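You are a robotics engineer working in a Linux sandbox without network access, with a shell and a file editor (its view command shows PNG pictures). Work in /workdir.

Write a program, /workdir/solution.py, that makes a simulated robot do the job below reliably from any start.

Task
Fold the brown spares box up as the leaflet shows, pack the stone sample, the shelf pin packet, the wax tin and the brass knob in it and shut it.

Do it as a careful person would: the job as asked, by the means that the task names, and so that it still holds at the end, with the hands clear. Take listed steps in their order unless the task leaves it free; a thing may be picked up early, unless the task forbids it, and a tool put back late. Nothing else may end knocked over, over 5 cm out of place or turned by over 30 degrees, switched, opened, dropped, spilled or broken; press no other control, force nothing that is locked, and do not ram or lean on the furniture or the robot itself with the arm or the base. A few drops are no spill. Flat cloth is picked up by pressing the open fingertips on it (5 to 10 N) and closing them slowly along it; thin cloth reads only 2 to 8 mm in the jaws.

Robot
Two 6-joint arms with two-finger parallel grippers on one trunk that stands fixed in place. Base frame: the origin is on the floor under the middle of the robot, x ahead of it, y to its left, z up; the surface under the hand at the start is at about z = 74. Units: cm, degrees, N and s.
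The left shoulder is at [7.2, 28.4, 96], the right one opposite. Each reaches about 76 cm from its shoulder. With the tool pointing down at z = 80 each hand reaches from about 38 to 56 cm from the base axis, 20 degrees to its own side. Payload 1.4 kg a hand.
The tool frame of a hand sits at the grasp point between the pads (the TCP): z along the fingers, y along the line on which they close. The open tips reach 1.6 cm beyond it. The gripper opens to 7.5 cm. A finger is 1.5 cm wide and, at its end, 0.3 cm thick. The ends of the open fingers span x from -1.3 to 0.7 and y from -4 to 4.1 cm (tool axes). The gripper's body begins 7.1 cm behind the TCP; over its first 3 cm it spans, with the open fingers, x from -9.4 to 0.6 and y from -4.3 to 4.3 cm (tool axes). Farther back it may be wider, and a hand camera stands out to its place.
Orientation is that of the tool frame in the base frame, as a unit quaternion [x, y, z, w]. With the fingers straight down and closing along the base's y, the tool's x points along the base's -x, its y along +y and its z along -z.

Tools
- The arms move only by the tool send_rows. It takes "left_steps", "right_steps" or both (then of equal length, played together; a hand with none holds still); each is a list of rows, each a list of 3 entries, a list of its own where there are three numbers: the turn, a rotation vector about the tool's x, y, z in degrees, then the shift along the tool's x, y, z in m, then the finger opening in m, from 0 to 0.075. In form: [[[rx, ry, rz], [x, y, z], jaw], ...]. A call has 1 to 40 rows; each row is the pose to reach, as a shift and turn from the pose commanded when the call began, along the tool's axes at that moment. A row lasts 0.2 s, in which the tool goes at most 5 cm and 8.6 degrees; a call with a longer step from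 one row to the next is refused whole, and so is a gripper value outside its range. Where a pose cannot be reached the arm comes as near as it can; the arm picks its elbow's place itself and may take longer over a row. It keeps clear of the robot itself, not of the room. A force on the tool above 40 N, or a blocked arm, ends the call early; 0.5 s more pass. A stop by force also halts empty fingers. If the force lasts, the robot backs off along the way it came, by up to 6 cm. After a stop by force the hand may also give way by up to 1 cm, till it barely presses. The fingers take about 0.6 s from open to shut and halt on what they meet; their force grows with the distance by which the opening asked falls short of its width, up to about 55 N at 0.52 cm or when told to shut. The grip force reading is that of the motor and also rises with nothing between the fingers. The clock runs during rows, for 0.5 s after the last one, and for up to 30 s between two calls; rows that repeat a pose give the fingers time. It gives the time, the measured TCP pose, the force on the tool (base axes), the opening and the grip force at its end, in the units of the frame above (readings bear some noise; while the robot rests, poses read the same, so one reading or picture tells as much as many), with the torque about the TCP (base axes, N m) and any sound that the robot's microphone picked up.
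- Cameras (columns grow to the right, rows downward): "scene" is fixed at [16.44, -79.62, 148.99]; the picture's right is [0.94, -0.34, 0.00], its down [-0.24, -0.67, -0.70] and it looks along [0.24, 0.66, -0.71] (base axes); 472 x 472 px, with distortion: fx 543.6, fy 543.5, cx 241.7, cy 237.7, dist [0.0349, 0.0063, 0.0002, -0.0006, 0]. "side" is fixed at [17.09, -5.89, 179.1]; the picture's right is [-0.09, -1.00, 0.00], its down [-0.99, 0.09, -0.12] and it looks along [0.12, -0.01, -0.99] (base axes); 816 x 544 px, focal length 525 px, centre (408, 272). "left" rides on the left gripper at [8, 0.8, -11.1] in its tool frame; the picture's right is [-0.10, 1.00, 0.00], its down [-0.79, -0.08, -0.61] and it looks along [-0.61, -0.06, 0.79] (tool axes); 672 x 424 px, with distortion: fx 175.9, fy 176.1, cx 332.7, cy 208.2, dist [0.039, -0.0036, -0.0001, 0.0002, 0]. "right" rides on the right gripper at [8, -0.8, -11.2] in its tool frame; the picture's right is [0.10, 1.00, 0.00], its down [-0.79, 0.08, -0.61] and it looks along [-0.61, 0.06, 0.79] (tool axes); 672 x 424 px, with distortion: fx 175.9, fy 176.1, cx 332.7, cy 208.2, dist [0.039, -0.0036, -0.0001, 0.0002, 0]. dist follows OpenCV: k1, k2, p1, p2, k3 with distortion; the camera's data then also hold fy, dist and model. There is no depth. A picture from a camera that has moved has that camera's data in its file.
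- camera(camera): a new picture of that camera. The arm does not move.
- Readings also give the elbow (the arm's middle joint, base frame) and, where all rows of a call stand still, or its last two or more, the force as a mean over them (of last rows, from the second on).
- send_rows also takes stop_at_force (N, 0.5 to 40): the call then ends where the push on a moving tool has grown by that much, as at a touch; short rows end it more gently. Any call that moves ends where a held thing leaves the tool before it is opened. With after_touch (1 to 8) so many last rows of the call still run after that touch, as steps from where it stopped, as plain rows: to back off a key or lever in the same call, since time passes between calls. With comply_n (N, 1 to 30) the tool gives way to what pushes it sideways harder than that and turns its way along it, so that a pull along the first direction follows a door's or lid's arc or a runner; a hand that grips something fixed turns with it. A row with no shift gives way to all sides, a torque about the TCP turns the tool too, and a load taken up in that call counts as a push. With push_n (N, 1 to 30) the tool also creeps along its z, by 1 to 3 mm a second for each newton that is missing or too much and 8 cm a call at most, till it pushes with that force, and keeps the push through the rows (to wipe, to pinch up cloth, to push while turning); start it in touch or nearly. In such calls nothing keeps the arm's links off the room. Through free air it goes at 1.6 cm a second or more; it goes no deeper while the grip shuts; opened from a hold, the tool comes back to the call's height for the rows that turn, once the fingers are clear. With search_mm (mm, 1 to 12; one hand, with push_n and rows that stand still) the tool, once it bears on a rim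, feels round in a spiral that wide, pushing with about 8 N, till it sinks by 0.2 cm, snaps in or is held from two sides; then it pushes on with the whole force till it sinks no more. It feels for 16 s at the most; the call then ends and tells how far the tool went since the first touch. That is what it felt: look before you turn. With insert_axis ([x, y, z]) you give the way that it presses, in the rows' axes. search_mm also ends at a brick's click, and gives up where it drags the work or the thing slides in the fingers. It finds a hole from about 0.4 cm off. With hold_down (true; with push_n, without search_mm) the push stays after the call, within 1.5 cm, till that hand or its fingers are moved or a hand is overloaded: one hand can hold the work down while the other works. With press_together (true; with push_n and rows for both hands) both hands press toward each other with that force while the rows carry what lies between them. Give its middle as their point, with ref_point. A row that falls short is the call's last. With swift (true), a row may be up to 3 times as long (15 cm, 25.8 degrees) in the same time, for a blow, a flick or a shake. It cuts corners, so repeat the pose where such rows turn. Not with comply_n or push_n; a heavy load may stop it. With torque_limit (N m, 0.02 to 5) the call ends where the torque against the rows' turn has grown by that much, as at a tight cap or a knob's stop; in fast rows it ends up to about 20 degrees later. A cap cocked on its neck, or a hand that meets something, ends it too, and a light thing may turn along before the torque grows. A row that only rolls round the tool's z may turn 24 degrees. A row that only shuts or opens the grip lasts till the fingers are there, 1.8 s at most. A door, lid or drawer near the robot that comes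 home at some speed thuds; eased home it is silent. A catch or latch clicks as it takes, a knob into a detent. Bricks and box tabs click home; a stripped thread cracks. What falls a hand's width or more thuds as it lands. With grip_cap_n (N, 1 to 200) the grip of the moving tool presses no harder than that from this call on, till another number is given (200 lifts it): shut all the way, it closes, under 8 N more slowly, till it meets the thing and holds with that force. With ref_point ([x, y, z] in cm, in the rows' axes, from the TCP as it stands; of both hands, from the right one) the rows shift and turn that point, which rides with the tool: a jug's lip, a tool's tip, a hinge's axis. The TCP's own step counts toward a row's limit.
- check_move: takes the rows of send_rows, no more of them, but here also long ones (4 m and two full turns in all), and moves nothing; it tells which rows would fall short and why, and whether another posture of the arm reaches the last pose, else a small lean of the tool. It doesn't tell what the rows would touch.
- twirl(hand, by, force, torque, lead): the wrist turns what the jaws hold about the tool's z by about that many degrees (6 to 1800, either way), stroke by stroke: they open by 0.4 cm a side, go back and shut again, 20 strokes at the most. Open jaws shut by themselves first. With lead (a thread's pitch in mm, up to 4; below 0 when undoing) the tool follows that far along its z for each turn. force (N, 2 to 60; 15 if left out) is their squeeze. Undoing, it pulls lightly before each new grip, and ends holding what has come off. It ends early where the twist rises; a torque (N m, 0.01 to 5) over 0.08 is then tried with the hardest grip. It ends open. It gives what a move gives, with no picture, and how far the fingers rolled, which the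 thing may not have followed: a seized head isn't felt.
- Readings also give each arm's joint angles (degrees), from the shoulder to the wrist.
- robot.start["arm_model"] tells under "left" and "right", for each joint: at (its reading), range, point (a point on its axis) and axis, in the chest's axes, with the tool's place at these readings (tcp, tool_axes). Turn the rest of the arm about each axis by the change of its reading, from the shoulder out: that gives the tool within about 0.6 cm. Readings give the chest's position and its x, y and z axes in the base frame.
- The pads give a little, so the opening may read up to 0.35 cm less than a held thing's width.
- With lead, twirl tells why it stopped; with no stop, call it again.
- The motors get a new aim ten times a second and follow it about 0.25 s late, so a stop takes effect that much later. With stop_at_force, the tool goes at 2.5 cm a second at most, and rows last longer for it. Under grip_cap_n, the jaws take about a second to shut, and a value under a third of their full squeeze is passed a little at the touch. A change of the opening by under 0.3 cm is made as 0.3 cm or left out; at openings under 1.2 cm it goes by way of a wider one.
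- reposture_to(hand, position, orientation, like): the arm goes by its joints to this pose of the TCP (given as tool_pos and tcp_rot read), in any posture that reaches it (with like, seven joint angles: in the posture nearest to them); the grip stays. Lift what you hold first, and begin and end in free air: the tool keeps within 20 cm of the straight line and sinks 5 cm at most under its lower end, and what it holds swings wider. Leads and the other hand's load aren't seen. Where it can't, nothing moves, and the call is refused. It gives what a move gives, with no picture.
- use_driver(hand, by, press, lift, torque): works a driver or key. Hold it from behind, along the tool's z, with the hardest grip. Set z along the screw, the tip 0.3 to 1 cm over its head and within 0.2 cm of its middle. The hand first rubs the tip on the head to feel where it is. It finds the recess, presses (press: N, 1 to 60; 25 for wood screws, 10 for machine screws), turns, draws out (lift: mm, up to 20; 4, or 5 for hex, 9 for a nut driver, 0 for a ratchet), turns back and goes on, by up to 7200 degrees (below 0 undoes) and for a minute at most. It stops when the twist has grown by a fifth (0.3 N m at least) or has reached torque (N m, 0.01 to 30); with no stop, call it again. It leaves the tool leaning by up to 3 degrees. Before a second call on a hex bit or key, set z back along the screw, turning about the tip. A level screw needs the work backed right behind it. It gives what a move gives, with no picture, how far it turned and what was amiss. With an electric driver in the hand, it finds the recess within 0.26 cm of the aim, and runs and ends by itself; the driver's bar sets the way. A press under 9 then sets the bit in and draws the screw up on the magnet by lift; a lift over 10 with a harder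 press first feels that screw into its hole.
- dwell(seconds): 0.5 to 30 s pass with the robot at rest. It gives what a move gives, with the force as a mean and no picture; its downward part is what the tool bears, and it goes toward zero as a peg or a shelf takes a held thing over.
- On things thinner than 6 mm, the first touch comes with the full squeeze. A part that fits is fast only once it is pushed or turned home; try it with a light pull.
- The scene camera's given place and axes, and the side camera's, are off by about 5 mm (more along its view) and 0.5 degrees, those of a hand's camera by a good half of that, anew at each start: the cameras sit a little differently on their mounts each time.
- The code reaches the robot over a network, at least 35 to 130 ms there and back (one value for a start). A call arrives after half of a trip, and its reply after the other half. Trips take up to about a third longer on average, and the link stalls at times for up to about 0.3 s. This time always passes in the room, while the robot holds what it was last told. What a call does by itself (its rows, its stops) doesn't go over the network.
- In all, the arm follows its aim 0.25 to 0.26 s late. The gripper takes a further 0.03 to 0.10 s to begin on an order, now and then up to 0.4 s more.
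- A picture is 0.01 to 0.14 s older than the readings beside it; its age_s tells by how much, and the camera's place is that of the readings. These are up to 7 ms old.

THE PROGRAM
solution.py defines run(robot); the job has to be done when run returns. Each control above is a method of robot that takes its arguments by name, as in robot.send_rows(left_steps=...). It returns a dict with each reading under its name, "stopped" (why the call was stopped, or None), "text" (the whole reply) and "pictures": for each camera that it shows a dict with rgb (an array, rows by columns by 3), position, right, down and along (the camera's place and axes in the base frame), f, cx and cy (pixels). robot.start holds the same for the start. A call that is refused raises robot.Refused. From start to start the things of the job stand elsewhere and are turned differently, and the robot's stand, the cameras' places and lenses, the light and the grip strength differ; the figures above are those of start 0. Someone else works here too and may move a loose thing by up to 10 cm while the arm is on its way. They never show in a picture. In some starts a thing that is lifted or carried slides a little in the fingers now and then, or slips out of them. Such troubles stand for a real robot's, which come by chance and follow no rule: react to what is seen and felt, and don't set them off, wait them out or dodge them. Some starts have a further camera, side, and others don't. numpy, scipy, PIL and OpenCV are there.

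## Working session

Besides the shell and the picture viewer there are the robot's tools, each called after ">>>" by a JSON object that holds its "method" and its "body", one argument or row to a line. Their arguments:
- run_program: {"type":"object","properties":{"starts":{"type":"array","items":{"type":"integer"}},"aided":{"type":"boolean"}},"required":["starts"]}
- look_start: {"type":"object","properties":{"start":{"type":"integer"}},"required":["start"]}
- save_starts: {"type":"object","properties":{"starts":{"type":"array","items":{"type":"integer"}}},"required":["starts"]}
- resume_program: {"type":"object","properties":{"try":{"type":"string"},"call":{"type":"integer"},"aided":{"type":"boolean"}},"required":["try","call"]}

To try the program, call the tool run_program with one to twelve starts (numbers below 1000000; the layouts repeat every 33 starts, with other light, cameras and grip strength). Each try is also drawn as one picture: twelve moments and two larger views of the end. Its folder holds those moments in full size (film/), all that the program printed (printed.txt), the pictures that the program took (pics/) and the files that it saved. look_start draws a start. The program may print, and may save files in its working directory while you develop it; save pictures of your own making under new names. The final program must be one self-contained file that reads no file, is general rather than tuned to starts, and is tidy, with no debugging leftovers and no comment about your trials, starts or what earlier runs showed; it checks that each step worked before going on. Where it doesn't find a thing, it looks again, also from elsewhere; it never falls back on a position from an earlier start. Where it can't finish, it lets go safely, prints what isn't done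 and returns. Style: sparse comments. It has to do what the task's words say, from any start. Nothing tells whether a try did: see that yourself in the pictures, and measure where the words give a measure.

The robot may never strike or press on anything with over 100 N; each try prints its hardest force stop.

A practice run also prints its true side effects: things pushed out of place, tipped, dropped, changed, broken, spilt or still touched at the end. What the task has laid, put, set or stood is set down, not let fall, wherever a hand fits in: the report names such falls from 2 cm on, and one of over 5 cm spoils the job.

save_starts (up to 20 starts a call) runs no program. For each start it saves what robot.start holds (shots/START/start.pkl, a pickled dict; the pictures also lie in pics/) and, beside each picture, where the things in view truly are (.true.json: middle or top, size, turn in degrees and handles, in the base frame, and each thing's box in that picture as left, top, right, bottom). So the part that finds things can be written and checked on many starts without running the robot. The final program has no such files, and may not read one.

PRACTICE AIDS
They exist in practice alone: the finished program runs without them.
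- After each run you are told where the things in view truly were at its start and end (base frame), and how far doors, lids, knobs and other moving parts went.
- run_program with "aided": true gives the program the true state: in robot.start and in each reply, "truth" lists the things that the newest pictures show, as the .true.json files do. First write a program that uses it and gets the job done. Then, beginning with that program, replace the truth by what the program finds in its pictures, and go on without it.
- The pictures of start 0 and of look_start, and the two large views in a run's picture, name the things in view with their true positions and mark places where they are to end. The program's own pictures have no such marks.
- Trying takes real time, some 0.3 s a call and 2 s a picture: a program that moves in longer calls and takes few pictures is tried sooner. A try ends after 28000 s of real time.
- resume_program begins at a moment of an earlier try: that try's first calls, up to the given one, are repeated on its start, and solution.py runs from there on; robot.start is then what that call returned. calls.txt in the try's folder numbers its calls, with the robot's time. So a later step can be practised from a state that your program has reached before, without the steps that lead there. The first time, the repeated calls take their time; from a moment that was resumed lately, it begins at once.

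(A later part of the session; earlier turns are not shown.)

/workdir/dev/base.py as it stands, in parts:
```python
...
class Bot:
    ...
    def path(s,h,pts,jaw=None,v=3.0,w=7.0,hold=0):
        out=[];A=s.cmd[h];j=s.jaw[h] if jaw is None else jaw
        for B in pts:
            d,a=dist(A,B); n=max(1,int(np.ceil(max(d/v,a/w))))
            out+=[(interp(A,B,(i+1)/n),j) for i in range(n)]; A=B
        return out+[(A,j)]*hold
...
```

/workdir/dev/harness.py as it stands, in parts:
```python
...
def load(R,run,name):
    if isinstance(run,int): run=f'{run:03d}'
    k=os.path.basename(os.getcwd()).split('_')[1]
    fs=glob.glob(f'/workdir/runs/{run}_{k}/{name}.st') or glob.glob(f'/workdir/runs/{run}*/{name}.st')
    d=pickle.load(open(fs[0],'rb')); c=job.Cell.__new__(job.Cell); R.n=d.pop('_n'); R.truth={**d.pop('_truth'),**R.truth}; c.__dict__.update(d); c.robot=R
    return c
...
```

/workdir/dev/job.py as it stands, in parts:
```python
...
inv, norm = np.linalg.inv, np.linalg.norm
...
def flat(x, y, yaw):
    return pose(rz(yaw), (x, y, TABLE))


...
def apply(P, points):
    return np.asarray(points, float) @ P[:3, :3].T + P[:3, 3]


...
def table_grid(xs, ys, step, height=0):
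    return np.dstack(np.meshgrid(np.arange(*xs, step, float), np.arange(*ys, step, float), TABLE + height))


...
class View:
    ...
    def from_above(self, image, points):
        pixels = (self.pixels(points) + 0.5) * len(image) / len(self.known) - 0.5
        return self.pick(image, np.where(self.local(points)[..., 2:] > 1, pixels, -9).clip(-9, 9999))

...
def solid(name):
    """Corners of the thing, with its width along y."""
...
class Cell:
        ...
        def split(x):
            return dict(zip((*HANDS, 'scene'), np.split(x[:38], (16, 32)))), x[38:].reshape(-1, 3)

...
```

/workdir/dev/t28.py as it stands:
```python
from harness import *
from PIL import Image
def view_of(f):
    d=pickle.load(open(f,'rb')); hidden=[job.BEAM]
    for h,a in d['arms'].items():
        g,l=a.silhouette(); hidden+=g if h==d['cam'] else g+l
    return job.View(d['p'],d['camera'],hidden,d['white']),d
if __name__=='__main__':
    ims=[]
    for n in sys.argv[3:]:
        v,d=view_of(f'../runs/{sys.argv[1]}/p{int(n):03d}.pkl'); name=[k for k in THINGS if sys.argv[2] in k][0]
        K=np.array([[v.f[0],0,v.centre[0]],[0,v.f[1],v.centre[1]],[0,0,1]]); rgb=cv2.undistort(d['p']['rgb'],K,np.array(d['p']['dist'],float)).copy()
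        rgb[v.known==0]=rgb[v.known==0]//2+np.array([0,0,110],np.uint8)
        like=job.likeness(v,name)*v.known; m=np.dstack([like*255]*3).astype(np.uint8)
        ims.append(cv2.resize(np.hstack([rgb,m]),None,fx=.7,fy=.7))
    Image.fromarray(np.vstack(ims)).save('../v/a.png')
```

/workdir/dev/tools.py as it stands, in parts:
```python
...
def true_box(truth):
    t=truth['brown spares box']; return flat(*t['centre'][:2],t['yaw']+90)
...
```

View /workdir/v/a.png

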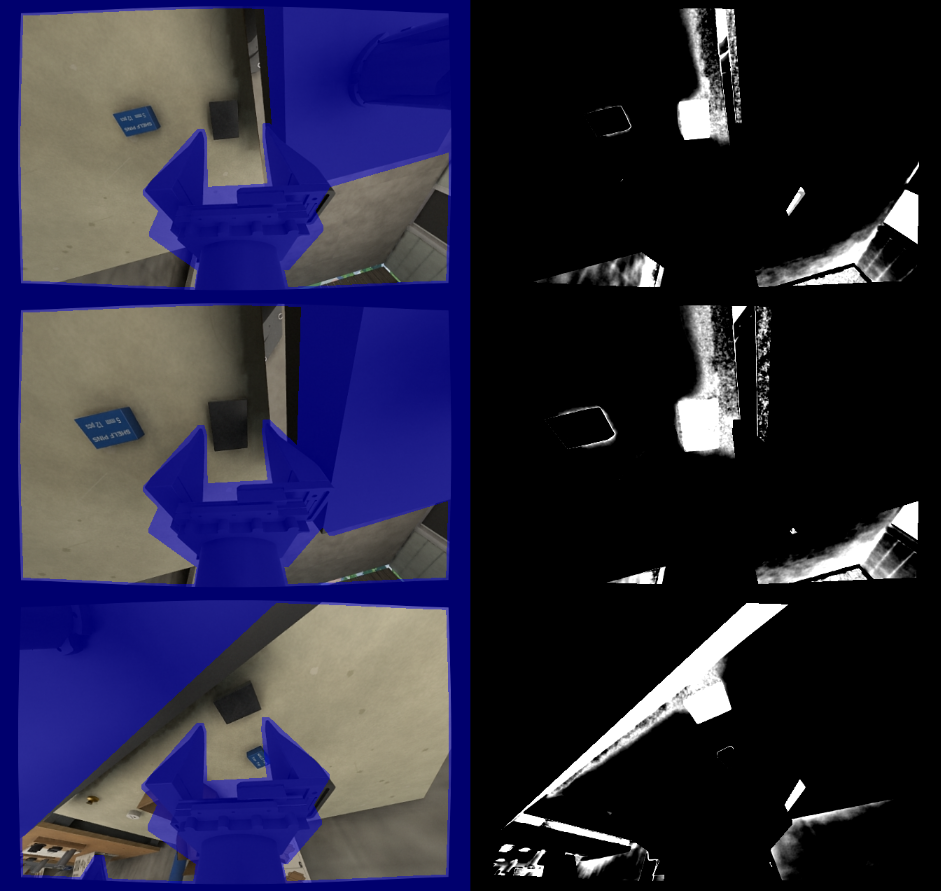

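```bash
cd /workdir/dev; cat > t29.py <<'E'
from t28 import *
import glob,random
rows=[]
for run in sorted(glob.glob('../runs/06[123]_*')):
    fs=sorted(glob.glob(run+'/p*.pkl')); out=[];sh=[]
    for f in fs:
        d=pickle.load(open(f,'rb'))
        if not d['where'].startswith(('pick','survey','park')) or d['cam']=='scene': continue
        t=d['truth'].get('stone sample')
        if not t: continue
        v,d=view_of(f)
        P=flat(*t['centre'][:2],t['yaw']+90)
        pts=apply(P,[(x,y,1.8) for x in np.linspace(-2,2,9) for y in np.linspace(-1.2,1.2,7)])[None]
        k=v.from_above(v.known,pts)>0.99
        if k.mean()>0.9 and norm(v.camera[:3,3]-P[:3,3])<32: out.append(np.median(v.from_above(v.cues,pts)[k],0))
        g=table_grid((17,24),(-45,45),0.5); c=v.from_above(v.cues,g); k=(v.from_above(v.known,g)>0.99)&(norm(g-P[:3,3],axis=2)>7)&(c[...,2]<-0.55)&(norm(g-v.camera[:3,3],axis=2)<32)
        if k.sum()>30: sh.append(np.r_[np.median(c[k],0),np.percentile(c[k][:,1],10),np.percentile(c[k][:,2],10)])
    if out: print(run[8:],'white',v.white.round(2),'stone',np.median(out,0).round(2),'max',np.max(out,0).round(2),'| shadow',np.median(sh,0).round(2) if sh else None)
E
python3 t29.py
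```

```text
061_start0 white [0.03 0.18 4.94] stone [-0.04 -0.18 -0.9 ] max [-0.02 -0.15 -0.24] | shadow [-0.01  0.03 -1.04  0.   -1.39]
061_start10 white [0.03 0.18 5.12] stone [-0.04 -0.17 -1.33] max [-0.04 -0.17 -1.22] | shadow [ 0.    0.07 -0.97  0.03 -1.24]
061_start11 white [-0.    0.16  5.33] stone [-0.04 -0.17 -1.47] max [-0.04 -0.16 -1.41] | shadow None
061_start12 white [0.04 0.2  5.08] stone [-0.04 -0.18 -1.21] max [-0.04 -0.17 -1.01] | shadow [-0.01 -0.09 -1.31 -0.11 -1.85]
061_start24 white [0.05 0.19 5.15] stone [-0.04 -0.17 -1.37] max [-0.03 -0.17 -1.27] | shadow [ 0.03  0.08 -1.08  0.03 -1.34]
061_start4 white [0.05 0.21 5.29] stone [-0.03 -0.16 -1.17] max [-0.03 -0.16 -1.11] | shadow [ 0.15  0.16 -1.05  0.03 -1.69]
061_start6 white [0.06 0.17 5.11] stone [-0.03 -0.16 -1.31] max [-0.03 -0.16 -1.28] | shadow [ 0.01  0.04 -0.85  0.02 -1.12]
061_start7 white [0.05 0.15 5.08] stone [-0.05 -0.18 -1.31] max [-0.04 -0.17 -1.14] | shadow [-0.01 -0.09 -1.33 -0.13 -1.75]
061_start8 white [0.03 0.22 5.01] stone [-0.04 -0.16 -1.45] max [-0.04 -0.15 -1.27] | shadow [-0.01  0.05 -0.99  0.03 -1.19]
061_start9 white [-0.    0.14  5.13] stone [-0.05 -0.18 -1.31] max [-0.05 -0.18 -1.22] | shadow None
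062_start0 white [0.06 0.21 4.92] stone [-0.04 -0.18 -1.11] max [-0.02 -0.15 -0.24] | shadow [-0.01  0.04 -1.02  0.01 -1.39]
062_start14 white [0.15 0.27 5.1 ] stone [-0.02 -0.17 -1.11] max [-0.02 -0.17 -1.1 ] | shadow [-0.02 -0.   -1.07 -0.02 -1.28]
062_start15 white [0.04 0.14 5.02] stone [-0.04 -0.16 -1.22] max [-0.04 -0.16 -1.16] | shadow [-0.02 -0.12 -0.81 -0.13 -1.72]
062_start16 white [0.08 0.21 5.04] stone [-0.04 -0.17 -1.35] max [-0.03 -0.15 -1.19] | shadow [ 0.01 -0.03 -1.13 -0.12 -2.06]
062_start17 white [0.05 0.2  5.08] stone [-0.04 -0.17 -1.24] max [-0.01 -0.13 -1.12] | shadow [-0.01 -0.11 -1.01 -0.13 -1.81]
062_start18 white [0.04 0.17 4.98] stone [-0.04 -0.16 -1.25] max [-0.04 -0.16 -1.21] | shadow [-0.    0.06 -1.11  0.   -1.55]
062_start20 white [0.05 0.21 5.14] stone [-0.04 -0.17 -1.39] max [-0.04 -0.17 -1.31] | shadow [-0.01 -0.11 -0.9  -0.12 -1.65]
062_start21 white [0.04 0.18 5.35] stone [-0.04 -0.17 -1.23] max [-0.04 -0.16 -1.14] | shadow [ 0.   -0.05 -1.76 -0.09 -1.96]
063_start37 white [-0.01  0.15  5.03] stone [-0.04 -0.18 -1.29] max [-0.04 -0.17 -1.27] | shadow [ 0.13  0.13 -0.78  0.02 -1.44]
063_start51 white [0.05 0.19 4.96] stone [-0.05 -0.18 -1.43] max [-0.05 -0.18 -1.2 ] | shadow [-0.01  0.03 -1.28 -0.01 -1.5 ]
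063_start55 white [0.09 0.21 5.31] stone [-0.05 -0.18 -1.63] max [-0.05 -0.17 -1.46] | shadow None
063_start56 white [0.02 0.15 5.  ] stone [-0.04 -0.17 -1.29] max [-0.04 -0.15 -1.05] | shadow None
063_start58 white [-0.01  0.15  5.21] stone [-0.04 -0.16 -1.27] max [-0.02 -0.13 -1.25] | shadow [-0.02  0.02 -1.31 -0.   -1.46]
063_start59 white [0.07 0.22 4.99] stone [-0.02 -0.16 -1.43] max [-0.02 -0.16 -1.24] | shadow [ 0.07 -0.   -1.74 -0.05 -2.01]
063_start60 white [0.03 0.13 5.21] stone [-0.06 -0.18 -1.35] max [-0.05 -0.17 -1.28] | shadow None
063_start61 white [0.05 0.16 5.18] stone [-0.04 -0.17 -1.5 ] max [ 0.19  0.25 -0.92] | shadow None
063_start62 white [0.05 0.18 5.21] stone [-0.04 -0.17 -1.23] max [-0.03 -0.17 -1.21] | shadow [ 0.02 -0.01 -0.78 -0.11 -1.22]
063_start63 white [0.02 0.16 5.07] stone [-0.05 -0.16 -1.34] max [-0.05 -0.15 -1.19] | shadow [-0.02  0.02 -1.04 -0.01 -1.22]
063_start64 white [0.05 0.2  5.16] stone [-0.04 -0.17 -1.26] max [-0.03 -0.16 -1.07] | shadow [-0.02 -0.11 -0.82 -0.13 -1.44]
063_start65 white [0.02 0.15 5.23] stone [-0.04 -0.17 -1.33] max [-0.03 -0.17 -1.23] | shadow None
```

```bash
cd /workdir/runs; for d in 06[0123]_*; do grep -q "slipped\|left the tool" $d/log.txt && { echo "== $d"; grep -n -B3 -A0 "TROUBLE.*slipped" $d/log.txt | grep -v "^--" | cut -c1-150; grep -A14 "TROUBLE.*slipped" $d/log.txt | grep THING | cut -c1-80; }; done; ls 063_start59 | grep -v "^p[0-9]"; cat 063_start59/printed.txt | tail
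```

```text
== 061_start10
== 061_start11
== 061_start24
354-421 pick:1091 R -10.6,-26.1,1.1 e0.1,-0.2,-0.0 w1.70 F[0 0 3] | 39.5,-0.3,-1 
355-   >> stopped in row 4 (right hand): the held thing left the tool; the commanded pose is now the measured one
356-423 pack:1837 R -2.9,-18.9,4.1 e0.1,0.1,-0.0 w0.00 F[-3 -1  1] | 39.5,-0.3,-1 
357:TROUBLE pack the brass knob: the brass knob slipped out of the fingers
   THING knob 28.4,-26.2,8 err -0.7,0.1 0
   THING knob 28.4,-26.2,4 err -0.7,0.1 0
   THING knob 28.4,-26.2,16 err -0.7,0.1 0
== 061_start7
== 061_start9
== 062_start16
27-37 pick:1091 R 3.5,-25.0,0.4 e0.0,-0.1,-0.1 w4.86 F[0 0 0] | 39.3,1.8,-24 
28-   >> stopped in row 6 (right hand): the held thing left the tool; the commanded pose is now the measured one
29-39 park:1132 R 7.9,-28.7,3.2 e-0.1,-0.0,-0.1 w2.53 F[ 3  2 -2] | 39.3,1.8,-24 
30:TROUBLE clear the table round it: the wax tin slipped out of the fingers
   THING tin 34.2,-28.8,12 err -0.9,-0.4 0
   THING packet 51.1,19.5,32 err -0.1,-0.7 -1
   THING packet 51.3,19.4,33 err 0.1,-0.8 0
== 062_start17
260-321 pick:1091 L -7.1,38.3,0.4 e0.0,-0.0,-0.1 w4.98 F[4 1 2] | 39.0,-0.4,-1 
261-   >> stopped in row 6 (left hand): the held thing left the tool; the commanded pose is now the measured one
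262-323 pack:1838 L -3.2,18.8,3.5 e-0.2,-0.2,0.0 w0.00 F[-1  0  2] | 39.0,-0.4,-1 
263:TROUBLE pack the stone sample: the stone sample slipped out of the fingers
294-363 pick:1091 L -0.9,30.3,0.5 e-0.1,-0.1,-0.0 w5.31 F[-2  0  3] | 39.0,-0.4,-1 
295-   >> stopped in row 7 (left hand): the held thing left the tool; the commanded pose is now the measured one
296-365 pack:1838 L -3.0,19.2,3.5 e-0.0,0.2,0.1 w0.07 F[-2  1  0] | 39.0,-0.4,-1 
297:TROUBLE pack the shelf pin packet: the shelf pin packet slipped out of the fingers
311-390 pick:1091 L -0.4,30.2,0.5 e0.0,-0.1,0.0 w5.31 F[-1  0  1] | 39.0,-0.4,-1 
312-   >> stopped in row 19 (left hand): the held thing left the tool; the commanded pose is now the measured one
313-392 pack:1838 L -3.0,19.2,3.3 e0.0,0.2,-0.2 w0.00 F[ 1  0 -1] | 39.0,-0.4,-1 
314:TROUBLE pack the shelf pin packet: the shelf pin packet slipped out of the fingers
   THING sample 32.2,36.6,172 err -0.5,0.1 2
   THING sample 32.6,36.9,171 err -0.1,0.4 1
   THING sample 32.6,36.8,169 err -0.1,0.3 -1
   THING packet 38.6,29.8,88 err -0.2,0.1 -1
   THING packet 38.7,29.9,91 err -0.1,0.2 2
   THING packet 38.7,29.9,90 err -0.1,0.2 1
   THING packet 37.7,25.6,9 err -0.2,0.1 -1
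   THING packet 37.7,25.8,11 err -0.2,0.2 1
   THING packet 37.7,25.8,11 err -0.2,0.3 1
== 063_start37
== 063_start56
== 063_start59
277-338 pack:1844 L -2.9,19.0,3.3 e0.1,-0.0,-0.2 w4.98 F[ 3 -2 -3] | 38.4,-0.1,-1 
278-   >> stopped in row 7 (left hand): the held thing left the tool; the commanded pose is now the measured one
279-340 pack:1845 L 2.2,5.1,3.5 e-0.2,-0.1,-0.2 w0.00 F[-2  1  1] | 38.4,-0.1,-1 
280:TROUBLE pack the stone sample: the stone sample slipped out of the fingers
311-380 pick:1097 L -0.8,29.9,0.5 e-0.1,0.1,-0.0 w5.31 F[-1  0  3] | 38.4,0.5,3 
312-   >> stopped in row 15 (left hand): the held thing left the tool; the commanded pose is now the measured one
313-382 pack:1844 L -3.0,19.0,3.5 e0.0,-0.0,0.1 w1.32 F[ 3  0 -1] | 38.4,0.5,3 
314:TROUBLE pack the shelf pin packet: the shelf pin packet slipped out of the fingers
   THING sample 37.0,14.1,88 err 0.0,0.4 -1
   THING sample 37.2,15.2,90 err 0.2,1.5 1
   THING sample 37.4,15.4,85 err 0.4,1.7 -4
   THING packet 37.0,25.8,142 err -0.3,0.4 0
   THING packet 37.3,25.7,143 err 0.0,0.4 1
   THING packet 37.3,25.6,144 err 0.0,0.3 2
== 063_start61
281-338 pick:1097 R 6.4,-34.9,0.4 e-0.1,-0.0,-0.1 w4.86 F[-1  0  3] | 38.4,0.4,-1 
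282-   >> stopped in row 6 (right hand): the held thing left the tool; the commanded pose is now the measured one
283-340 pack:1844 R -3.1,-18.8,3.3 e-0.1,0.2,-0.1 w0.00 F[ 2  2 -1] | 38.4,0.4,-1 
284:TROUBLE pack the wax tin: the wax tin slipped out of the fingers
298-365 pick:1097 R 6.3,-33.2,0.5 e0.1,0.1,-0.0 w4.90 F[-4  0  1] | 38.4,0.4,-1 
299-   >> stopped in row 9 (right hand): the held thing left the tool; the commanded pose is now the measured one
300-367 pack:1844 R -3.0,-19.1,3.3 e0.0,-0.1,-0.1 w0.00 F[ 3  1 -1] | 38.4,0.4,-1 
301:TROUBLE pack the wax tin: the wax tin slipped out of the fingers
   THING tin 44.2,-33.5,0 err 0.2,-0.5 0
   THING tin 44.4,-33.4,2 err 0.4,-0.4 0
   THING tin 44.4,-33.4,-1 err 0.4,-0.4 0
   THING tin 40.0,-26.5,16 err 0.2,-0.6 0
   THING tin 40.2,-26.3,9 err 0.4,-0.4 0
   THING tin 40.2,-26.1,-12 err 0.5,-0.2 0
== 063_start62
311-366 pack:1844 R -2.7,-19.3,4.1 e0.3,-0.3,0.0 w1.68 F[-3 -1  0] | 39.4,-0.2,0 
312-   >> stopped in row 3 (right hand): the held thing left the tool; the commanded pose is now the measured one
313-368 pack:1845 R -3.1,-5.0,4.3 e-0.2,0.2,0.0 w0.00 F[-4 -2  1] | 39.4,-0.2,0 
314:TROUBLE pack the brass knob: the brass knob slipped out of the fingers
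   THING knob 35.5,-19.0,12 err -0.9,-0.1 0
   THING knob 35.5,-19.1,7 err -0.9,-0.2 0
   THING knob 35.6,-19.1,9 err -0.8,-0.2 0
back.st
brass.st
calls.txt
clear.st
close.st
crease.st
earsL.st
earsR.st
fail.st
film
film.png
flap.st
lay.st
log.txt
pics
pin.st
printed.txt
roll.st
room.st
sideL.st
sideR.st
solution.py
stone.st
survey.st
tip.st
up.st
wax.st
wingL.st
wingR.st
FAILED Trouble('the lid does not stay folded')
```

```bash
cd /workdir/runs; for d in 063_start56 063_start55; do echo == $d; awk '/STATE wingR/,/STATE flap/' $d/log.txt | cut -c1-190; done; awk '/STATE brass/,0' 063_start56/log.txt | cut -c1-200 | head -50; grep -h "STATE flap" 06[0123]_*/log.txt | grep -o "back.*"
```

```text
== 063_start56
STATE wingR call 323 t 617 | 35.6,0.2,1 LS:89 RFE:90 RS:89 LFE:90 LBE:89 front:90 top:88 inner:91 RBE:89 back:81 LW:94 RW:97 lid:9
324 crease_hinge:1755 L 7.9,5.7,15.5 e-0.0,0.2,0.0 w0.10 F[-3  1  0] | 38.4,0.4,1 t2 back:78
325 crease_hinge:1756 L 8.0,5.6,15.5 e-0.0,0.1,-0.0 w0.10 F[-6  1  0] | 38.4,0.4,1 t2 
326 take_front:1744 R -6.7,-10.7,9.6 e-0.1,-0.1,0.2 w5.00 F[1 0 2] | 38.4,0.4,1 t2 
327 take_front:1744 R -6.2,-5.5,3.3 e0.5,0.5,0.5 w0.61 F[-1 -1  1] | 39.1,0.4,1 t2 lid:3
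328 crease_hinge:1759 L 10.8,5.6,14.0 e-0.0,0.1,0.3 w0.10 F[-5 -1  3] | 39.1,0.4,1 lid:38
329 wait 3 | 39.1,0.4,1 
330 crease_hinge:1761 L 9.5,5.6,14.8 e0.2,0.1,-0.1 w0.10 F[ 3 -1  0] | 39.1,0.5,1 lid:25
331 fold_flap:1772 L 9.7,3.0,19.5 e0.5,-0.5,0.6 w0.11 F[ 1 -1  3] | 39.0,0.4,0 lid:43 flap:-3
332 fold_flap:1773 L 17.9,3.3,13.1 e-0.1,-0.2,-0.6 w0.11 F[-3  0  2] | 39.0,0.7,1 RBE:85 lid:40 flap:114
333 wait 3 | 39.2,0.7,1 t1 lid:37
334 fold_flap:1775 L 15.6,3.1,17.0 e0.5,-0.4,0.6 w0.11 F[0 1 0] | 39.3,0.6,1 t1 flap:70
335 fold_flap:1776 L 15.2,3.4,16.5 e0.0,-0.1,0.1 w2.51 F[ 3 -1 -1] | 39.2,0.5,0 flap:65
336 fold_flap:1776 L 11.0,5.8,20.0 e-0.0,0.0,-0.2 w2.51 F[ 4 -1  0] | 39.2,0.5,0 
337 fold_flap:1777 R -6.2,-5.5,3.2 e0.5,0.5,0.4 w3.00 F[ 1  0 -1] | 39.2,0.4,0 
338 fold_flap:1777 R -6.0,-10.1,9.8 e0.6,0.5,0.5 w3.00 F[ 0  1 -2] | 39.2,0.4,0 LBE:85
345 SEEN look_at_lid:1784 38.9,-0.1,-0.6 err -0.3,-0.5,-0.6 sup 504/563 back:30[78](36/37) lid:36[36](38/40) flap:64[65](43/45) LW:96[94](47/50) RW:98[97](36/37)
345 SEEN flap 38.9,-0.1,-0.6 err -0.3,-0.5,-0.6
STATE flap call 345 t 656 | 39.2,0.4,0 LS:89 RFE:90 RS:89 LFE:90 LBE:85 front:90 top:89 inner:90 RBE:85 back:78 LW:94 RW:97 lid:36 flap:65
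== 063_start55
STATE wingR call 303 t 598 | 35.8,-0.4,0 LFE:90 LS:89 RFE:90 RS:89 front:90 top:88 inner:91 RBE:89 LBE:89 back:81 RW:97 lid:8 LW:94
304 crease_hinge:1755 L 8.0,5.6,15.5 e0.0,0.1,0.0 w0.12 F[-4  0  0] | 39.1,-0.4,0 t2 
305 crease_hinge:1756 L 7.9,5.6,15.5 e-0.1,0.1,0.0 w0.12 F[-1  0  0] | 39.0,-0.3,0 t2 
306 take_front:1744 R -6.6,-10.7,9.4 e0.1,-0.1,0.0 w5.02 F[-1  0  2] | 39.0,-0.3,0 t1 
307 take_front:1744 R -6.5,-6.0,2.8 e0.2,0.0,0.0 w0.60 F[0 0 1] | 39.6,-0.4,0 t1 lid:4
308 crease_hinge:1759 L 10.8,5.5,14.0 e-0.1,-0.0,0.3 w0.12 F[-4  1  2] | 39.6,-0.4,0 RBE:87 LBE:87 lid:40
309 wait 3 | 39.6,-0.4,0 
310 crease_hinge:1761 L 9.5,5.5,14.8 e0.2,0.0,-0.1 w0.12 F[ 5 -2  1] | 39.6,-0.4,0 lid:27
311 fold_flap:1772 L 9.4,3.4,18.8 e0.1,-0.1,-0.1 w0.12 F[ 5 -2  2] | 39.5,-0.3,0 lid:34 flap:-2
312 fold_flap:1773 L 18.0,3.4,13.9 e-0.1,-0.1,0.3 w0.12 F[-1  1  3] | 39.5,-0.2,0 RBE:84 lid:32 flap:113
313 wait 3 | 39.5,-0.2,0 lid:29
314 fold_flap:1775 L 15.6,3.1,17.0 e0.5,-0.4,0.6 w0.12 F[ 0 -1 -1] | 39.7,-0.4,0 RBE:87 lid:23 flap:70
315 fold_flap:1776 L 15.2,3.3,16.6 e0.1,-0.2,0.2 w2.52 F[ 0 -1  0] | 39.7,-0.4,0 flap:66
316 fold_flap:1776 L 11.2,5.6,20.1 e0.2,-0.1,-0.1 w2.52 F[ 3 -1  0] | 39.7,-0.4,0 lid:21
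317 fold_flap:1777 R -6.5,-6.0,2.8 e0.2,-0.0,-0.0 w3.00 F[0 0 1] | 39.7,-0.4,0 
318 fold_flap:1777 R -6.3,-10.5,9.4 e0.4,0.1,0.0 w3.00 F[ 0  1 -1] | 39.7,-0.4,0 
325 SEEN look_at_lid:1784 38.7,-0.4,-0.5 err -1.0,0.0,-0.5 sup 502/550 back:39[79](32/34) lid:23[20](28/28) flap:63[64](44/46) LW:97[94](46/49) RW:98[97](37/38)
325 SEEN flap 38.7,-0.4,-0.5 err -1.0,0.0,-0.5
STATE flap call 325 t 638 | 39.7,-0.4,0 LFE:90 LS:89 RFE:90 RS:89 front:90 top:89 inner:90 RBE:86 LBE:86 back:79 RW:97 lid:20 flap:64 LW:94
STATE brass call 406 t 773 | 39.2,0.4,0 LS:89 RFE:90 RS:89 LFE:90 LBE:85 front:90 top:89 inner:90 RBE:85 back:31 LW:94 RW:97 lid:36 flap:65
413 SEEN look_at_lid:1784 38.9,-0.0,-0.6 err -0.3,-0.4,-0.6 sup 509/573 back:30[31](36/37) lid:37[36](35/36) flap:64[65](44/46) LW:96[94](47/50) RW:97[97](34/37)
414 shut_lid:1931 L 19.0,16.2,13.3 e-0.1,0.2,0.1 w0.00 F[-7 -1 -1] R -7.9,-17.9,12.4 e0.1,0.1,0.4 w0.00 F[-1  1  1] | 39.2,0.4,0 
415 shut_lid:1932 L 19.3,5.6,13.3 e0.1,0.1,0.1 w0.00 F[-6  1  0] | 39.2,0.4,0 
416 push_lid:1872 L 0.9,4.5,9.7 e0.3,0.0,-0.1 w0.00 F[5 0 0] | 35.7,-2.6,22 LBE:88 back:63 lid:55
419 SEEN tuck_flap:1885 35.3,-3.0,20.8 err -0.5,-0.2,-1.2 sup 86/138 lid:34[54](6/13)
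420 push_lid:1872 L 2.8,4.6,8.3 e0.2,0.1,-0.1 w0.00 F[ 3 -1 -1] | 33.7,-5.9,39 
421 tuck_flap:1888 L 2.7,4.5,8.4 e0.1,0.0,-0.0 w0.00 F[ 2  1 -1] | 33.7,-5.9,39 
421 tuck_flap:1890 R -6.9,-12.2,10.4 e0.3,0.1,0.4 w7.50 F[-2 -1  1] | 33.7,-5.9,39 
TROUBLE the right hand cannot reach [ 30.9 -18.6  85. ]
422 bring_lid_down:1920 L 1.0,4.6,9.7 e0.4,0.1,-0.1 w0.00 F[ 4 -2 -1] | 33.3,-6.1,42 back:66
425 SEEN tuck_flap:1885 32.9,-6.6,40.7 err -0.6,-0.1,-1.3 sup 97/125 lid:33[53](12/16)
426 push_lid:1872 L 2.8,4.8,8.3 e0.2,0.3,-0.1 w0.00 F[ 1 -2  0] | 32.6,-9.8,59 back:63
427 tuck_flap:1888 L 2.9,4.3,8.4 e0.2,-0.2,-0.1 w0.00 F[1 2 1] | 32.6,-9.8,58 
427 tuck_flap:1890 R -11.2,-7.5,10.3 e0.2,0.3,0.3 w7.50 F[ 2  0 -2] | 32.6,-9.8,58 
TROUBLE the right hand cannot reach [ 32.1 -21.6  84.6]
428 bring_lid_down:1920 L 0.9,4.6,9.8 e0.3,0.1,-0.0 w0.00 F[ 1 -1 -2] | 32.0,-10.2,62 back:66
431 SEEN tuck_flap:1885 31.5,-10.9,61.3 err -0.9,0.1,-0.7 sup 84/118 lid:35[53](9/18)
431 push_lid:1872 L 6.9,4.8,9.8 e0.3,-0.0,-0.1 w0.00 F[ 1  0 -1] | 32.0,-10.2,62 
TROUBLE the left hand would meet the robot at [29.  -5.9 82.7]
431 bring_lid_down:1920 L 6.9,4.8,9.8 e0.3,-0.0,-0.1 w0.00 F[ 1  0 -1] | 32.0,-10.2,62 
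432 shut_lid:1936 L 14.5,4.7,9.8 e0.1,0.2,-0.2 w0.00 F[0 0 2] | 30.9,-12.0,73 back:27 lid:43
TROUBLE the left hand would meet the robot at [28.4 -6.9 83.8]
433 release:1979 R -12.5,-1.6,10.3 e0.1,0.1,0.0 w7.50 F[ 0 -3  0] | 30.9,-12.0,73 
434 release:1979 L 14.4,4.7,9.8 e-0.1,0.1,-0.1 w2.49 F[ 1 -1  1] | 30.9,-12.0,73 back:32
435 retreat:1989 R -13.1,-8.9,18.0 e0.3,0.1,0.0 w7.50 F[-2  2 -1] | 30.9,-12.0,73 LBE:85
437 retreat:1989 L 34.3,16.3,17.8 e0.3,-0.6,-0.2 w2.49 F[-1  2 -2] | 30.9,-12.0,73 
441 SEEN fold_till:1584 30.4,-12.5,71.9 err -0.6,0.3,-1.1 sup 191/217 back:28[33](4/7) lid:43[42](37/40) flap:60[65](30/31)
451 SEEN fold_till:1585 30.4,-12.4,71.6 err -0.5,0.4,-1.4 sup 620/709 back:31[33](40/45) lid:40[37](126/135) flap:62[65](72/79)
451 take_front:1744 R -7.4,-2.1,17.9 e0.0,-0.0,-0.1 w7.50 F[ 1 -2  1] | 30.9,-12.0,73 lid:37
TROUBLE the right hand cannot reach [ 36.1 -21.5  85.7]
452 release:1979 L 19.2,6.7,18.1 e0.1,-0.0,0.0 w7.49 F[ 0  1 -2] | 30.9,-12.0,73 
453 release:1979 R -7.4,-1.9,18.0 e-0.0,0.1,0.0 w7.50 F[ 1 -2  1] | 30.9,-12.0,73 
454 retreat:1989 L 38.3,10.7,18.2 e0.1,0.8,0.2 w7.49 F[-1  4 -1] | 30.9,-12.0,73 
456 retreat:1989 R -13.4,-6.8,18.0 e-0.3,0.3,-0.0 w7.50 F[0 2 0] | 30.9,-12.0,73 
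460 SEEN fold_till:1584 30.3,-12.4,71.8 err -0.6,0.4,-1.2 sup 180/206 back:28[33](6/7) lid:43[37](30/32) flap:59[65](25/26)
470 SEEN fold_till:1585 30.5,-12.4,71.7 err -0.5,0.3,-1.3 sup 629/708 back:31[33](41/44) lid:40[37](130/137) flap:61[65](68/77)
470 take_front:1744 R -7.4,-1.8,18.0 e0.0,0.1,-0.0 w7.50 F[ 1 -2  0] | 30.9,-12.0,73 
TROUBLE the right hand cannot reach [ 36.2 -21.5  85.7]
471 release:1979 L 19.2,6.8,18.0 e0.0,0.0,0.1 w7.49 F[-1 -1 -1] | 30.9,-12.0,73 
472 release:1979 R -7.4,-1.8,17.9 e-0.0,0.0,-0.0 w7.50 F[-2  2 -1] | 30.9,-12.0,73 
473 retreat:1989 R -13.4,-6.8,17.8 e-0.3,0.1,-0.2 w7.50 F[-1  2 -1] | 30.9,-12.0,73 
475 retreat:1989 L 38.3,10.4,18.3 e0.1,0.4,0.3 w7.49 F[-2  3 -1] | 30.9,-12.0,73 
479 SEEN fold_till:1584 30.4,-12.5,71.8 err -0.6,0.3,-1.2 sup 182/209 back:28[33](6/7) lid:43[37](33/35) flap:58[65](24/25)
489 SEEN fold_till:1585 30.5,-12.4,71.8 err -0.5,0.3,-1.2 sup 623/709 back:31[33](39/44) lid:40[37](127/136) flap:62[65](73/80)
489 take_front:1744 R -7.6,-1.8,18.0 e-0.2,0.0,-0.0 w7.50 F[ 1 -3  1] | 30.9,-12.0,73 
TROUBLE the right hand cannot reach [ 36.2 -21.5  85.7]
490 release:1979 L 19.3,7.0,18.1 e0.1,0.1,-0.0 w7.49 F[ 1  0 -1] | 30.9,-12.0,73 
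491 release:1979 R -7.6,-1.7,17.9 e-0.1,0.1,-0.1 w7.50 F[0 0 0] | 30.9,-12.0,73 
492 retreat:1989 L 38.3,10.6,18.2 e0.1,0.7,0.2 w7.49 F[ 0  4 -1] | 30.9,-12.0,73 
back:78 top:91 front:90 inner:88 LBE:86 lid:20 LW:96 flap:64
back:77 front:90 top:90 inner:90 LBE:86 RW:96 LW:96 lid:17 flap:65
back:79 RS:89 RBE:86 RW:97 lid:20 flap:65
back:80 RFE:90 inner:89 LW:96 RS:89 RBE:87 lid:22 flap:66 RW:96
back:76 LFE:90 lid:22 flap:66 RW:96
back:40 LW:97 lid:22 RW:96 flap:66
back:79 LW:95 RFE:90 RS:89 RBE:86 RW:94 lid:21 flap:66
back:79 LFE:90 LS:90 front:90 top:89 lid:21 inner:90 LBE:86 LW:96 flap:66
back:39 LW:96 front:90 top:90 inner:90 lid:20 RS:89 RFE:90 RBE:86 RW:96 flap:65
back:40 LW:96 LFE:90 lid:20 front:90 top:89 inner:90 flap:65 RW:95
back:79 lid:22 RW:96 flap:66
back:80 RW:95 LW:96 lid:21 flap:66
back:80 LBE:86 RW:97 lid:22 LW:92 flap:65
back:39 LBE:86 RW:96 lid:24 LW:96 flap:65
back:80 RS:89 lid:20 front:90 top:90 LFE:90 inner:90 RBE:86 flap:66 RW:96
back:79 LW:94 RW:96 lid:22 flap:65
back:80 LW:92 RBE:86 RW:97 lid:20 flap:65
back:79 LS:89 LW:98 lid:22 RFE:90 LFE:90 front:90 RS:89 RBE:86 top:90 flap:65 RW:96 inner:90
back:39 lid:20 RBE:86 flap:66 RW:96
back:79 RW:97 lid:20 flap:64 LW:94
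back:78 LW:94 RW:97 lid:36 flap:65
back:40 LW:96 RW:97 lid:22 flap:66
back:38 RBE:86 LBE:86 RW:96 LW:93 lid:22 flap:66
back:80 LS:89 LBE:86 LW:93 flap:64 lid:22 RW:97
back:80 RBE:86 RW:96 LW:92 lid:20 flap:66
back:79 LS:89 RW:96 LBE:86 lid:22 LW:96 flap:66
back:40 top:90 inner:89 LW:96 lid:23 flap:65 RW:98
back:79 RW:95 lid:22 LW:97 flap:66
back:79 lid:23 RBE:86 RW:96 flap:66
```

```bash
cd /workdir; cat dev/exp.py | head -40
```

```text
from harness import *
from job import *
def rep(c,t):
    A=true_angles(c.robot.truth); f,w,i=A['front'],A['top'],A['inner']
    log('   ',t,f,w,i,'foot x %.2f z %.2f'%(-6.95-5.25*cos(f)-.46*cos(f+w)-5.1*cos(f+w+i),.08+5.25*sin(f)+.46*sin(f+w)+5.1*sin(f+w+i)),'clicks',c.clicks)
def exp(c):
    h='left'; c.relax(h)
    f=lambda z,j,p=0,y=3:astride(h,-6.65,z,j,0,p,y)
    c.move(h,f(1.7,2.4),f(.6,2.4),hold=1); rep(c,'open')
    c.move(h,f(.8,1.4),f(1.4,.6),f(1.9,0),speed=.3,hold=3,grip_cap_n=25); rep(c,'closed')
    for cap in (12,):
        c.move(h,f(1.9,0),hold=2,grip_cap_n=cap); rep(c,f'cap {cap}')
        for z in (1.2,.6,0,-.5):
            c.move(h,f(z,0),speed=.3,hold=1); rep(c,f'{z}')
    c.move(h,f(.6,0),f(.6,3),hold=1); rep(c,'open')
```

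```bash
cd /workdir/runs; for d in 06[123]_*; do awk '/STATE brass/,0' $d/log.txt | grep "SEEN" | head -2 | awk -v d=$d '{printf "%s %s %s  ", $3, $4, ($3 ~ /tuck/ ? $9 : $9 " " $10)} END {print d}'; done
```

```text
061_start0
look_at_lid:1777 38.6,-0.3,-0.9 back:38[39](29/34) lid:19[17](25/25)  tuck_flap:1878 38.5,-0.4,-0.9 lid:59[58](9/10)  061_start10
look_at_lid:1777 38.6,-0.3,-0.9 back:36[38](30/37) lid:22[20](25/25)  tuck_flap:1878 38.7,-0.4,-1.1 lid:59[58](6/7)  061_start11
look_at_lid:1777 38.5,0.0,-0.2 back:37[39](30/38) lid:23[22](24/24)  tuck_flap:1878 38.4,-0.1,0.5 lid:59[58](16/16)  061_start12
look_at_lid:1777 38.7,-0.1,-0.4 back:37[38](33/38) lid:25[22](23/23)  tuck_flap:1878 38.4,-0.2,0.1 lid:60[59](12/12)  061_start24
061_start4
look_at_lid:1777 38.5,-0.2,-0.3 back:40[40](27/33) lid:22[22](17/17)  tuck_flap:1878 38.5,-0.2,-0.5 lid:59[58](22/22)  061_start6
look_at_lid:1777 38.6,-0.1,-1.1 back:38[39](31/38) lid:23[21](31/31)  tuck_flap:1878 38.6,-0.1,-1.2 lid:60[59](12/14)  061_start7
look_at_lid:1777 38.6,-0.1,-0.6 back:39[39](28/34) lid:22[21](30/30)  tuck_flap:1878 38.5,-0.2,-0.6 lid:59[58](8/9)  061_start8
look_at_lid:1777 38.8,-0.1,-0.8 back:37[39](26/34) lid:22[20](25/25)  tuck_flap:1878 38.7,-0.3,-0.6 lid:60[58](20/20)  061_start9
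look_at_lid:1778 38.9,0.0,-0.4 back:39[40](29/36) lid:22[20](26/31)  tuck_flap:1879 38.7,0.0,-0.6 lid:58[57](3/3)  062_start0
look_at_lid:1778 38.7,-0.3,-0.7 back:39[39](27/35) lid:23[22](27/30)  tuck_flap:1879 38.6,-0.3,-0.7 lid:58[57](8/9)  062_start14
look_at_lid:1778 38.9,0.1,-0.5 back:37[38](29/37) lid:22[21](23/23)  tuck_flap:1879 38.8,0.1,-0.7 lid:59[58](14/14)  062_start15
look_at_lid:1778 38.9,-0.2,-1.4 back:39[40](30/35) lid:24[22](24/24)  tuck_flap:1879 38.8,-0.2,-1.3 lid:59[58](6/10)  062_start16
look_at_lid:1778 38.8,-0.3,-0.6 back:37[39](26/34) lid:26[24](29/32)  tuck_flap:1879 38.7,-0.4,-0.4 lid:59[58](6/7)  062_start17
062_start18
look_at_lid:1778 38.6,0.0,-1.5 back:37[38](27/35) lid:24[22](26/28)  tuck_flap:1879 38.6,0.1,-1.3 lid:59[58](8/9)  062_start20
look_at_lid:1778 38.6,-0.3,-0.5 back:39[40](29/35) lid:22[20](24/24)  tuck_flap:1879 38.6,-0.5,-0.6 lid:59[58](6/9)  062_start21
look_at_lid:1784 38.8,0.1,-1.0 back:38[39](29/33) lid:23[22](20/23)  tuck_flap:1885 38.7,0.1,-1.2 lid:59[58](9/10)  063_start37
063_start51
look_at_lid:1784 38.7,-0.3,-0.4 back:40[41](29/34) lid:23[20](28/28)  tuck_flap:1885 38.7,-0.4,-0.4 lid:58[58](8/8)  063_start55
look_at_lid:1784 38.9,-0.0,-0.6 back:30[31](36/37) lid:37[36](35/36)  tuck_flap:1885 35.3,-3.0,20.8 lid:34[54](6/13)  063_start56
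look_at_lid:1784 38.8,-0.2,-0.6 back:39[40](25/31) lid:23[22](21/33)  tuck_flap:1885 38.9,-0.1,-1.0 lid:59[58](17/18)  063_start58
look_at_lid:1784 38.6,0.6,3.2 back:34[35](27/35) lid:22[20](32/33)  tuck_flap:1885 38.5,0.5,3.3 lid:58[57](14/14)  063_start59
look_at_lid:1784 38.9,-0.1,-0.6 back:38[39](29/36) lid:23[21](23/25)  tuck_flap:1885 38.7,-0.1,-0.9 lid:60[59](5/6)  063_start60
look_at_lid:1784 38.7,0.1,-0.8 back:38[39](26/35) lid:21[20](30/30)  tuck_flap:1885 38.8,0.0,-1.1 lid:57[57](0/0)  063_start61
look_at_lid:1784 38.6,-0.2,-0.3 back:39[39](28/34) lid:23[22](20/21)  tuck_flap:1885 38.4,-0.2,-0.5 lid:59[59](11/11)  063_start62
look_at_lid:1784 38.8,-0.2,-0.3 back:40[39](26/31) lid:23[23](20/20)  tuck_flap:1885 38.8,-0.2,-0.5 lid:60[59](17/17)  063_start63
look_at_lid:1784 38.6,-0.3,-0.5 back:39[39](30/35) lid:24[22](20/21)  tuck_flap:1885 38.5,-0.4,-0.6 lid:58[57](0/0)  063_start64
look_at_lid:1784 38.8,-0.1,-0.4 back:38[39](29/35) lid:25[23](19/19)  tuck_flap:1885 38.7,-0.0,-0.6 lid:59[58](8/9)  063_start65
```

```bash
cd /workdir/dev; cat > t30.py <<'E'
from t28 import *
import glob
for run in sorted(glob.glob('../runs/06[123]_*')):
    f=run+'/brass.st'
    if not os.path.exists(f): continue
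    d=pickle.load(open(f,'rb')); s=run[8:]; T=d['_truth']; B=true_box(T)
    for n,P in d['things'].items():
        c=apply(inv(d['box'])@P,job.solid(n)); t=T[n]; ct=apply(inv(B)@flat(*t['centre'][:2],t['yaw']+90),job.solid(n))
        s+=f"  {n.split()[-1][:4]} x{c[:,0].min():.1f}[{ct[:,0].min():.1f}] y{abs(c[:,1]).max():.1f}[{abs(ct[:,1]).max():.1f}]"
    print(s)
E
python3 t30.py; grep -n "def true_box" -A8 tools.py
```

```text
061_start10  samp x-0.1[-0.3] y7.8[8.3]  pack x-4.7[-4.9] y8.1[7.9]  tin x0.0[-0.3] y7.2[7.5]  knob x-4.7[-4.7] y7.1[7.1]
061_start11  samp x-0.0[-0.3] y8.1[8.8]  pack x-4.8[-4.8] y8.3[8.3]  tin x0.1[-0.2] y7.3[7.4]  knob x-4.5[-4.5] y6.9[6.7]
061_start12  samp x-0.1[-0.2] y8.4[8.9]  pack x-4.8[-4.9] y8.1[8.0]  tin x0.1[-0.2] y7.7[7.9]  knob x-4.2[-4.4] y7.2[7.2]
061_start24  samp x-0.2[-0.4] y8.3[8.9]  pack x-4.9[-5.0] y8.0[7.9]  tin x-0.0[-0.2] y8.0[8.2]  knob x-4.7[-4.6] y7.2[7.2]
061_start6  samp x-0.1[-0.2] y8.6[9.1]  pack x-4.7[-4.8] y8.2[8.0]  tin x-0.4[-0.3] y7.2[7.5]  knob x-4.4[-4.2] y7.1[7.0]
061_start7  samp x-0.2[-0.2] y8.1[8.6]  pack x-4.7[-4.6] y8.0[7.9]  tin x-0.2[-0.3] y7.2[7.4]  knob x-4.3[-4.3] y6.9[7.0]
061_start8  samp x-0.0[-0.1] y8.1[8.8]  pack x-4.6[-4.8] y8.2[8.2]  tin x-0.1[-0.4] y7.2[7.5]  knob x-4.9[-4.7] y6.9[7.1]
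061_start9  samp x-0.2[-0.5] y8.2[8.8]  pack x-4.9[-5.1] y7.9[7.9]  tin x-0.1[-0.5] y7.4[7.8]  knob x-4.9[-5.0] y7.1[7.3]
062_start0  samp x-0.1[-0.1] y8.2[8.8]  pack x-4.8[-5.0] y8.3[8.1]  tin x-0.1[-0.3] y7.6[8.0]  knob x-4.2[-4.2] y7.3[7.4]
062_start14  samp x-0.2[-0.4] y8.5[9.1]  pack x-4.5[-4.7] y8.1[8.2]  tin x-0.0[-0.4] y7.4[7.7]  knob x-4.7[-4.7] y7.1[7.1]
062_start15  samp x-0.1[-0.2] y8.4[9.1]  pack x-4.8[-4.7] y8.3[8.2]  tin x-0.1[-0.2] y7.5[7.7]  knob x-4.5[-4.4] y7.0[6.9]
062_start16  samp x-0.1[-0.3] y8.2[8.8]  pack x-4.7[-4.8] y8.5[8.2]  tin x0.0[0.1] y7.6[7.7]  knob x-4.7[-4.3] y7.2[7.2]
062_start17  samp x-0.4[-0.4] y8.3[9.0]  pack x-5.0[-4.9] y6.0[5.8]  tin x-0.2[0.0] y7.4[7.4]  knob x-4.6[-4.7] y4.4[4.0]
062_start20  samp x-0.0[-0.1] y8.3[9.0]  pack x-4.7[-4.7] y8.3[8.2]  tin x0.0[0.1] y7.5[7.8]  knob x-4.4[-4.3] y6.9[7.0]
062_start21  samp x0.1[-0.2] y8.0[8.6]  pack x-4.9[-5.2] y8.1[8.1]  tin x0.1[-0.0] y7.3[7.7]  knob x-4.4[-4.5] y7.0[7.1]
063_start37  samp x0.1[-0.1] y8.2[8.9]  pack x-5.0[-5.1] y8.1[8.2]  tin x-0.4[-0.7] y7.3[7.7]  knob x-4.5[-4.6] y6.9[7.0]
063_start55  samp x-0.1[-0.3] y7.9[8.5]  pack x-5.0[-5.4] y8.2[8.0]  tin x0.1[0.1] y7.2[7.5]  knob x-4.4[-4.5] y7.0[7.1]
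063_start56  samp x-0.2[-0.6] y8.4[9.1]  pack x-4.7[-5.1] y8.1[8.1]  tin x-0.1[-0.1] y7.4[7.4]  knob x-4.5[-4.4] y6.8[6.8]
063_start58  samp x-0.1[-0.2] y8.4[8.9]  pack x-5.1[-5.1] y8.3[8.2]  tin x0.1[-0.0] y7.1[7.3]  knob x-4.8[-4.6] y7.2[7.1]
063_start59  samp x0.2[0.2] y8.9[9.9]  pack x-5.1[-5.0] y8.3[8.2]  tin x0.1[-0.0] y7.2[7.6]  knob x-4.5[-4.6] y7.0[6.9]
063_start60  samp x-0.3[-0.2] y8.0[8.5]  pack x-4.6[-4.6] y8.0[7.9]  tin x0.1[-0.0] y7.2[7.6]  knob x-4.4[-4.3] y7.0[7.1]
063_start61  samp x-0.0[-0.3] y8.2[8.6]  pack x-4.9[-5.1] y8.1[8.0]  tin x0.0[-0.1] y7.4[7.7]  knob x-3.9[-4.2] y7.1[7.1]
063_start62  samp x-0.0[0.0] y7.9[8.6]  pack x-5.0[-4.9] y8.0[8.0]  tin x0.1[-0.0] y6.9[7.0]  knob x-4.8[-4.7] y7.3[7.3]
063_start63  samp x-0.1[-0.0] y8.4[8.8]  pack x-4.9[-4.9] y8.1[7.9]  tin x-0.1[-0.1] y7.1[7.5]  knob x-4.2[-4.3] y7.0[7.2]
063_start64  samp x-0.1[-0.4] y8.0[8.5]  pack x-4.9[-4.9] y8.1[7.9]  tin x-0.2[-0.3] y7.3[7.7]  knob x-4.7[-4.6] y7.1[7.2]
063_start65  samp x-0.2[-0.2] y8.5[9.2]  pack x-4.3[-4.5] y8.1[8.1]  tin x0.1[-0.0] y7.3[7.4]  knob x-4.9[-4.7] y7.3[7.2]
7:def true_box(truth):
8-    t=truth['brown spares box']; return flat(*t['centre'][:2],t['yaw']+90)
9-def true_angles(truth): return {TN.get(n,n):t['now'] for n,t in truth.items() if 'now' in t}
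10-def short(n): return ''.join(w[0] for w in n.split()).upper() if ' ' in n else n
11-def fmt(A,names=None): return ' '.join(f'{short(n)}:{A.get(n,0):.0f}' for n in (names if names is not None else A))
12-def draw(view,pic,box,angles):
13-    K=np.array([[view.f[0],0,view.centre[0]],[0,view.f[1],view.centre[1]],[0,0,1]])
14-    im=cv2.undistort(np.ascontiguousarray(pic['rgb'][:,:,::-1]),K,np.array(pic.get('dist',np.zeros(5)),float))
15-    im[view.known<.5]=im[view.known<.5]//2+np.uint8([40,0,0])
```

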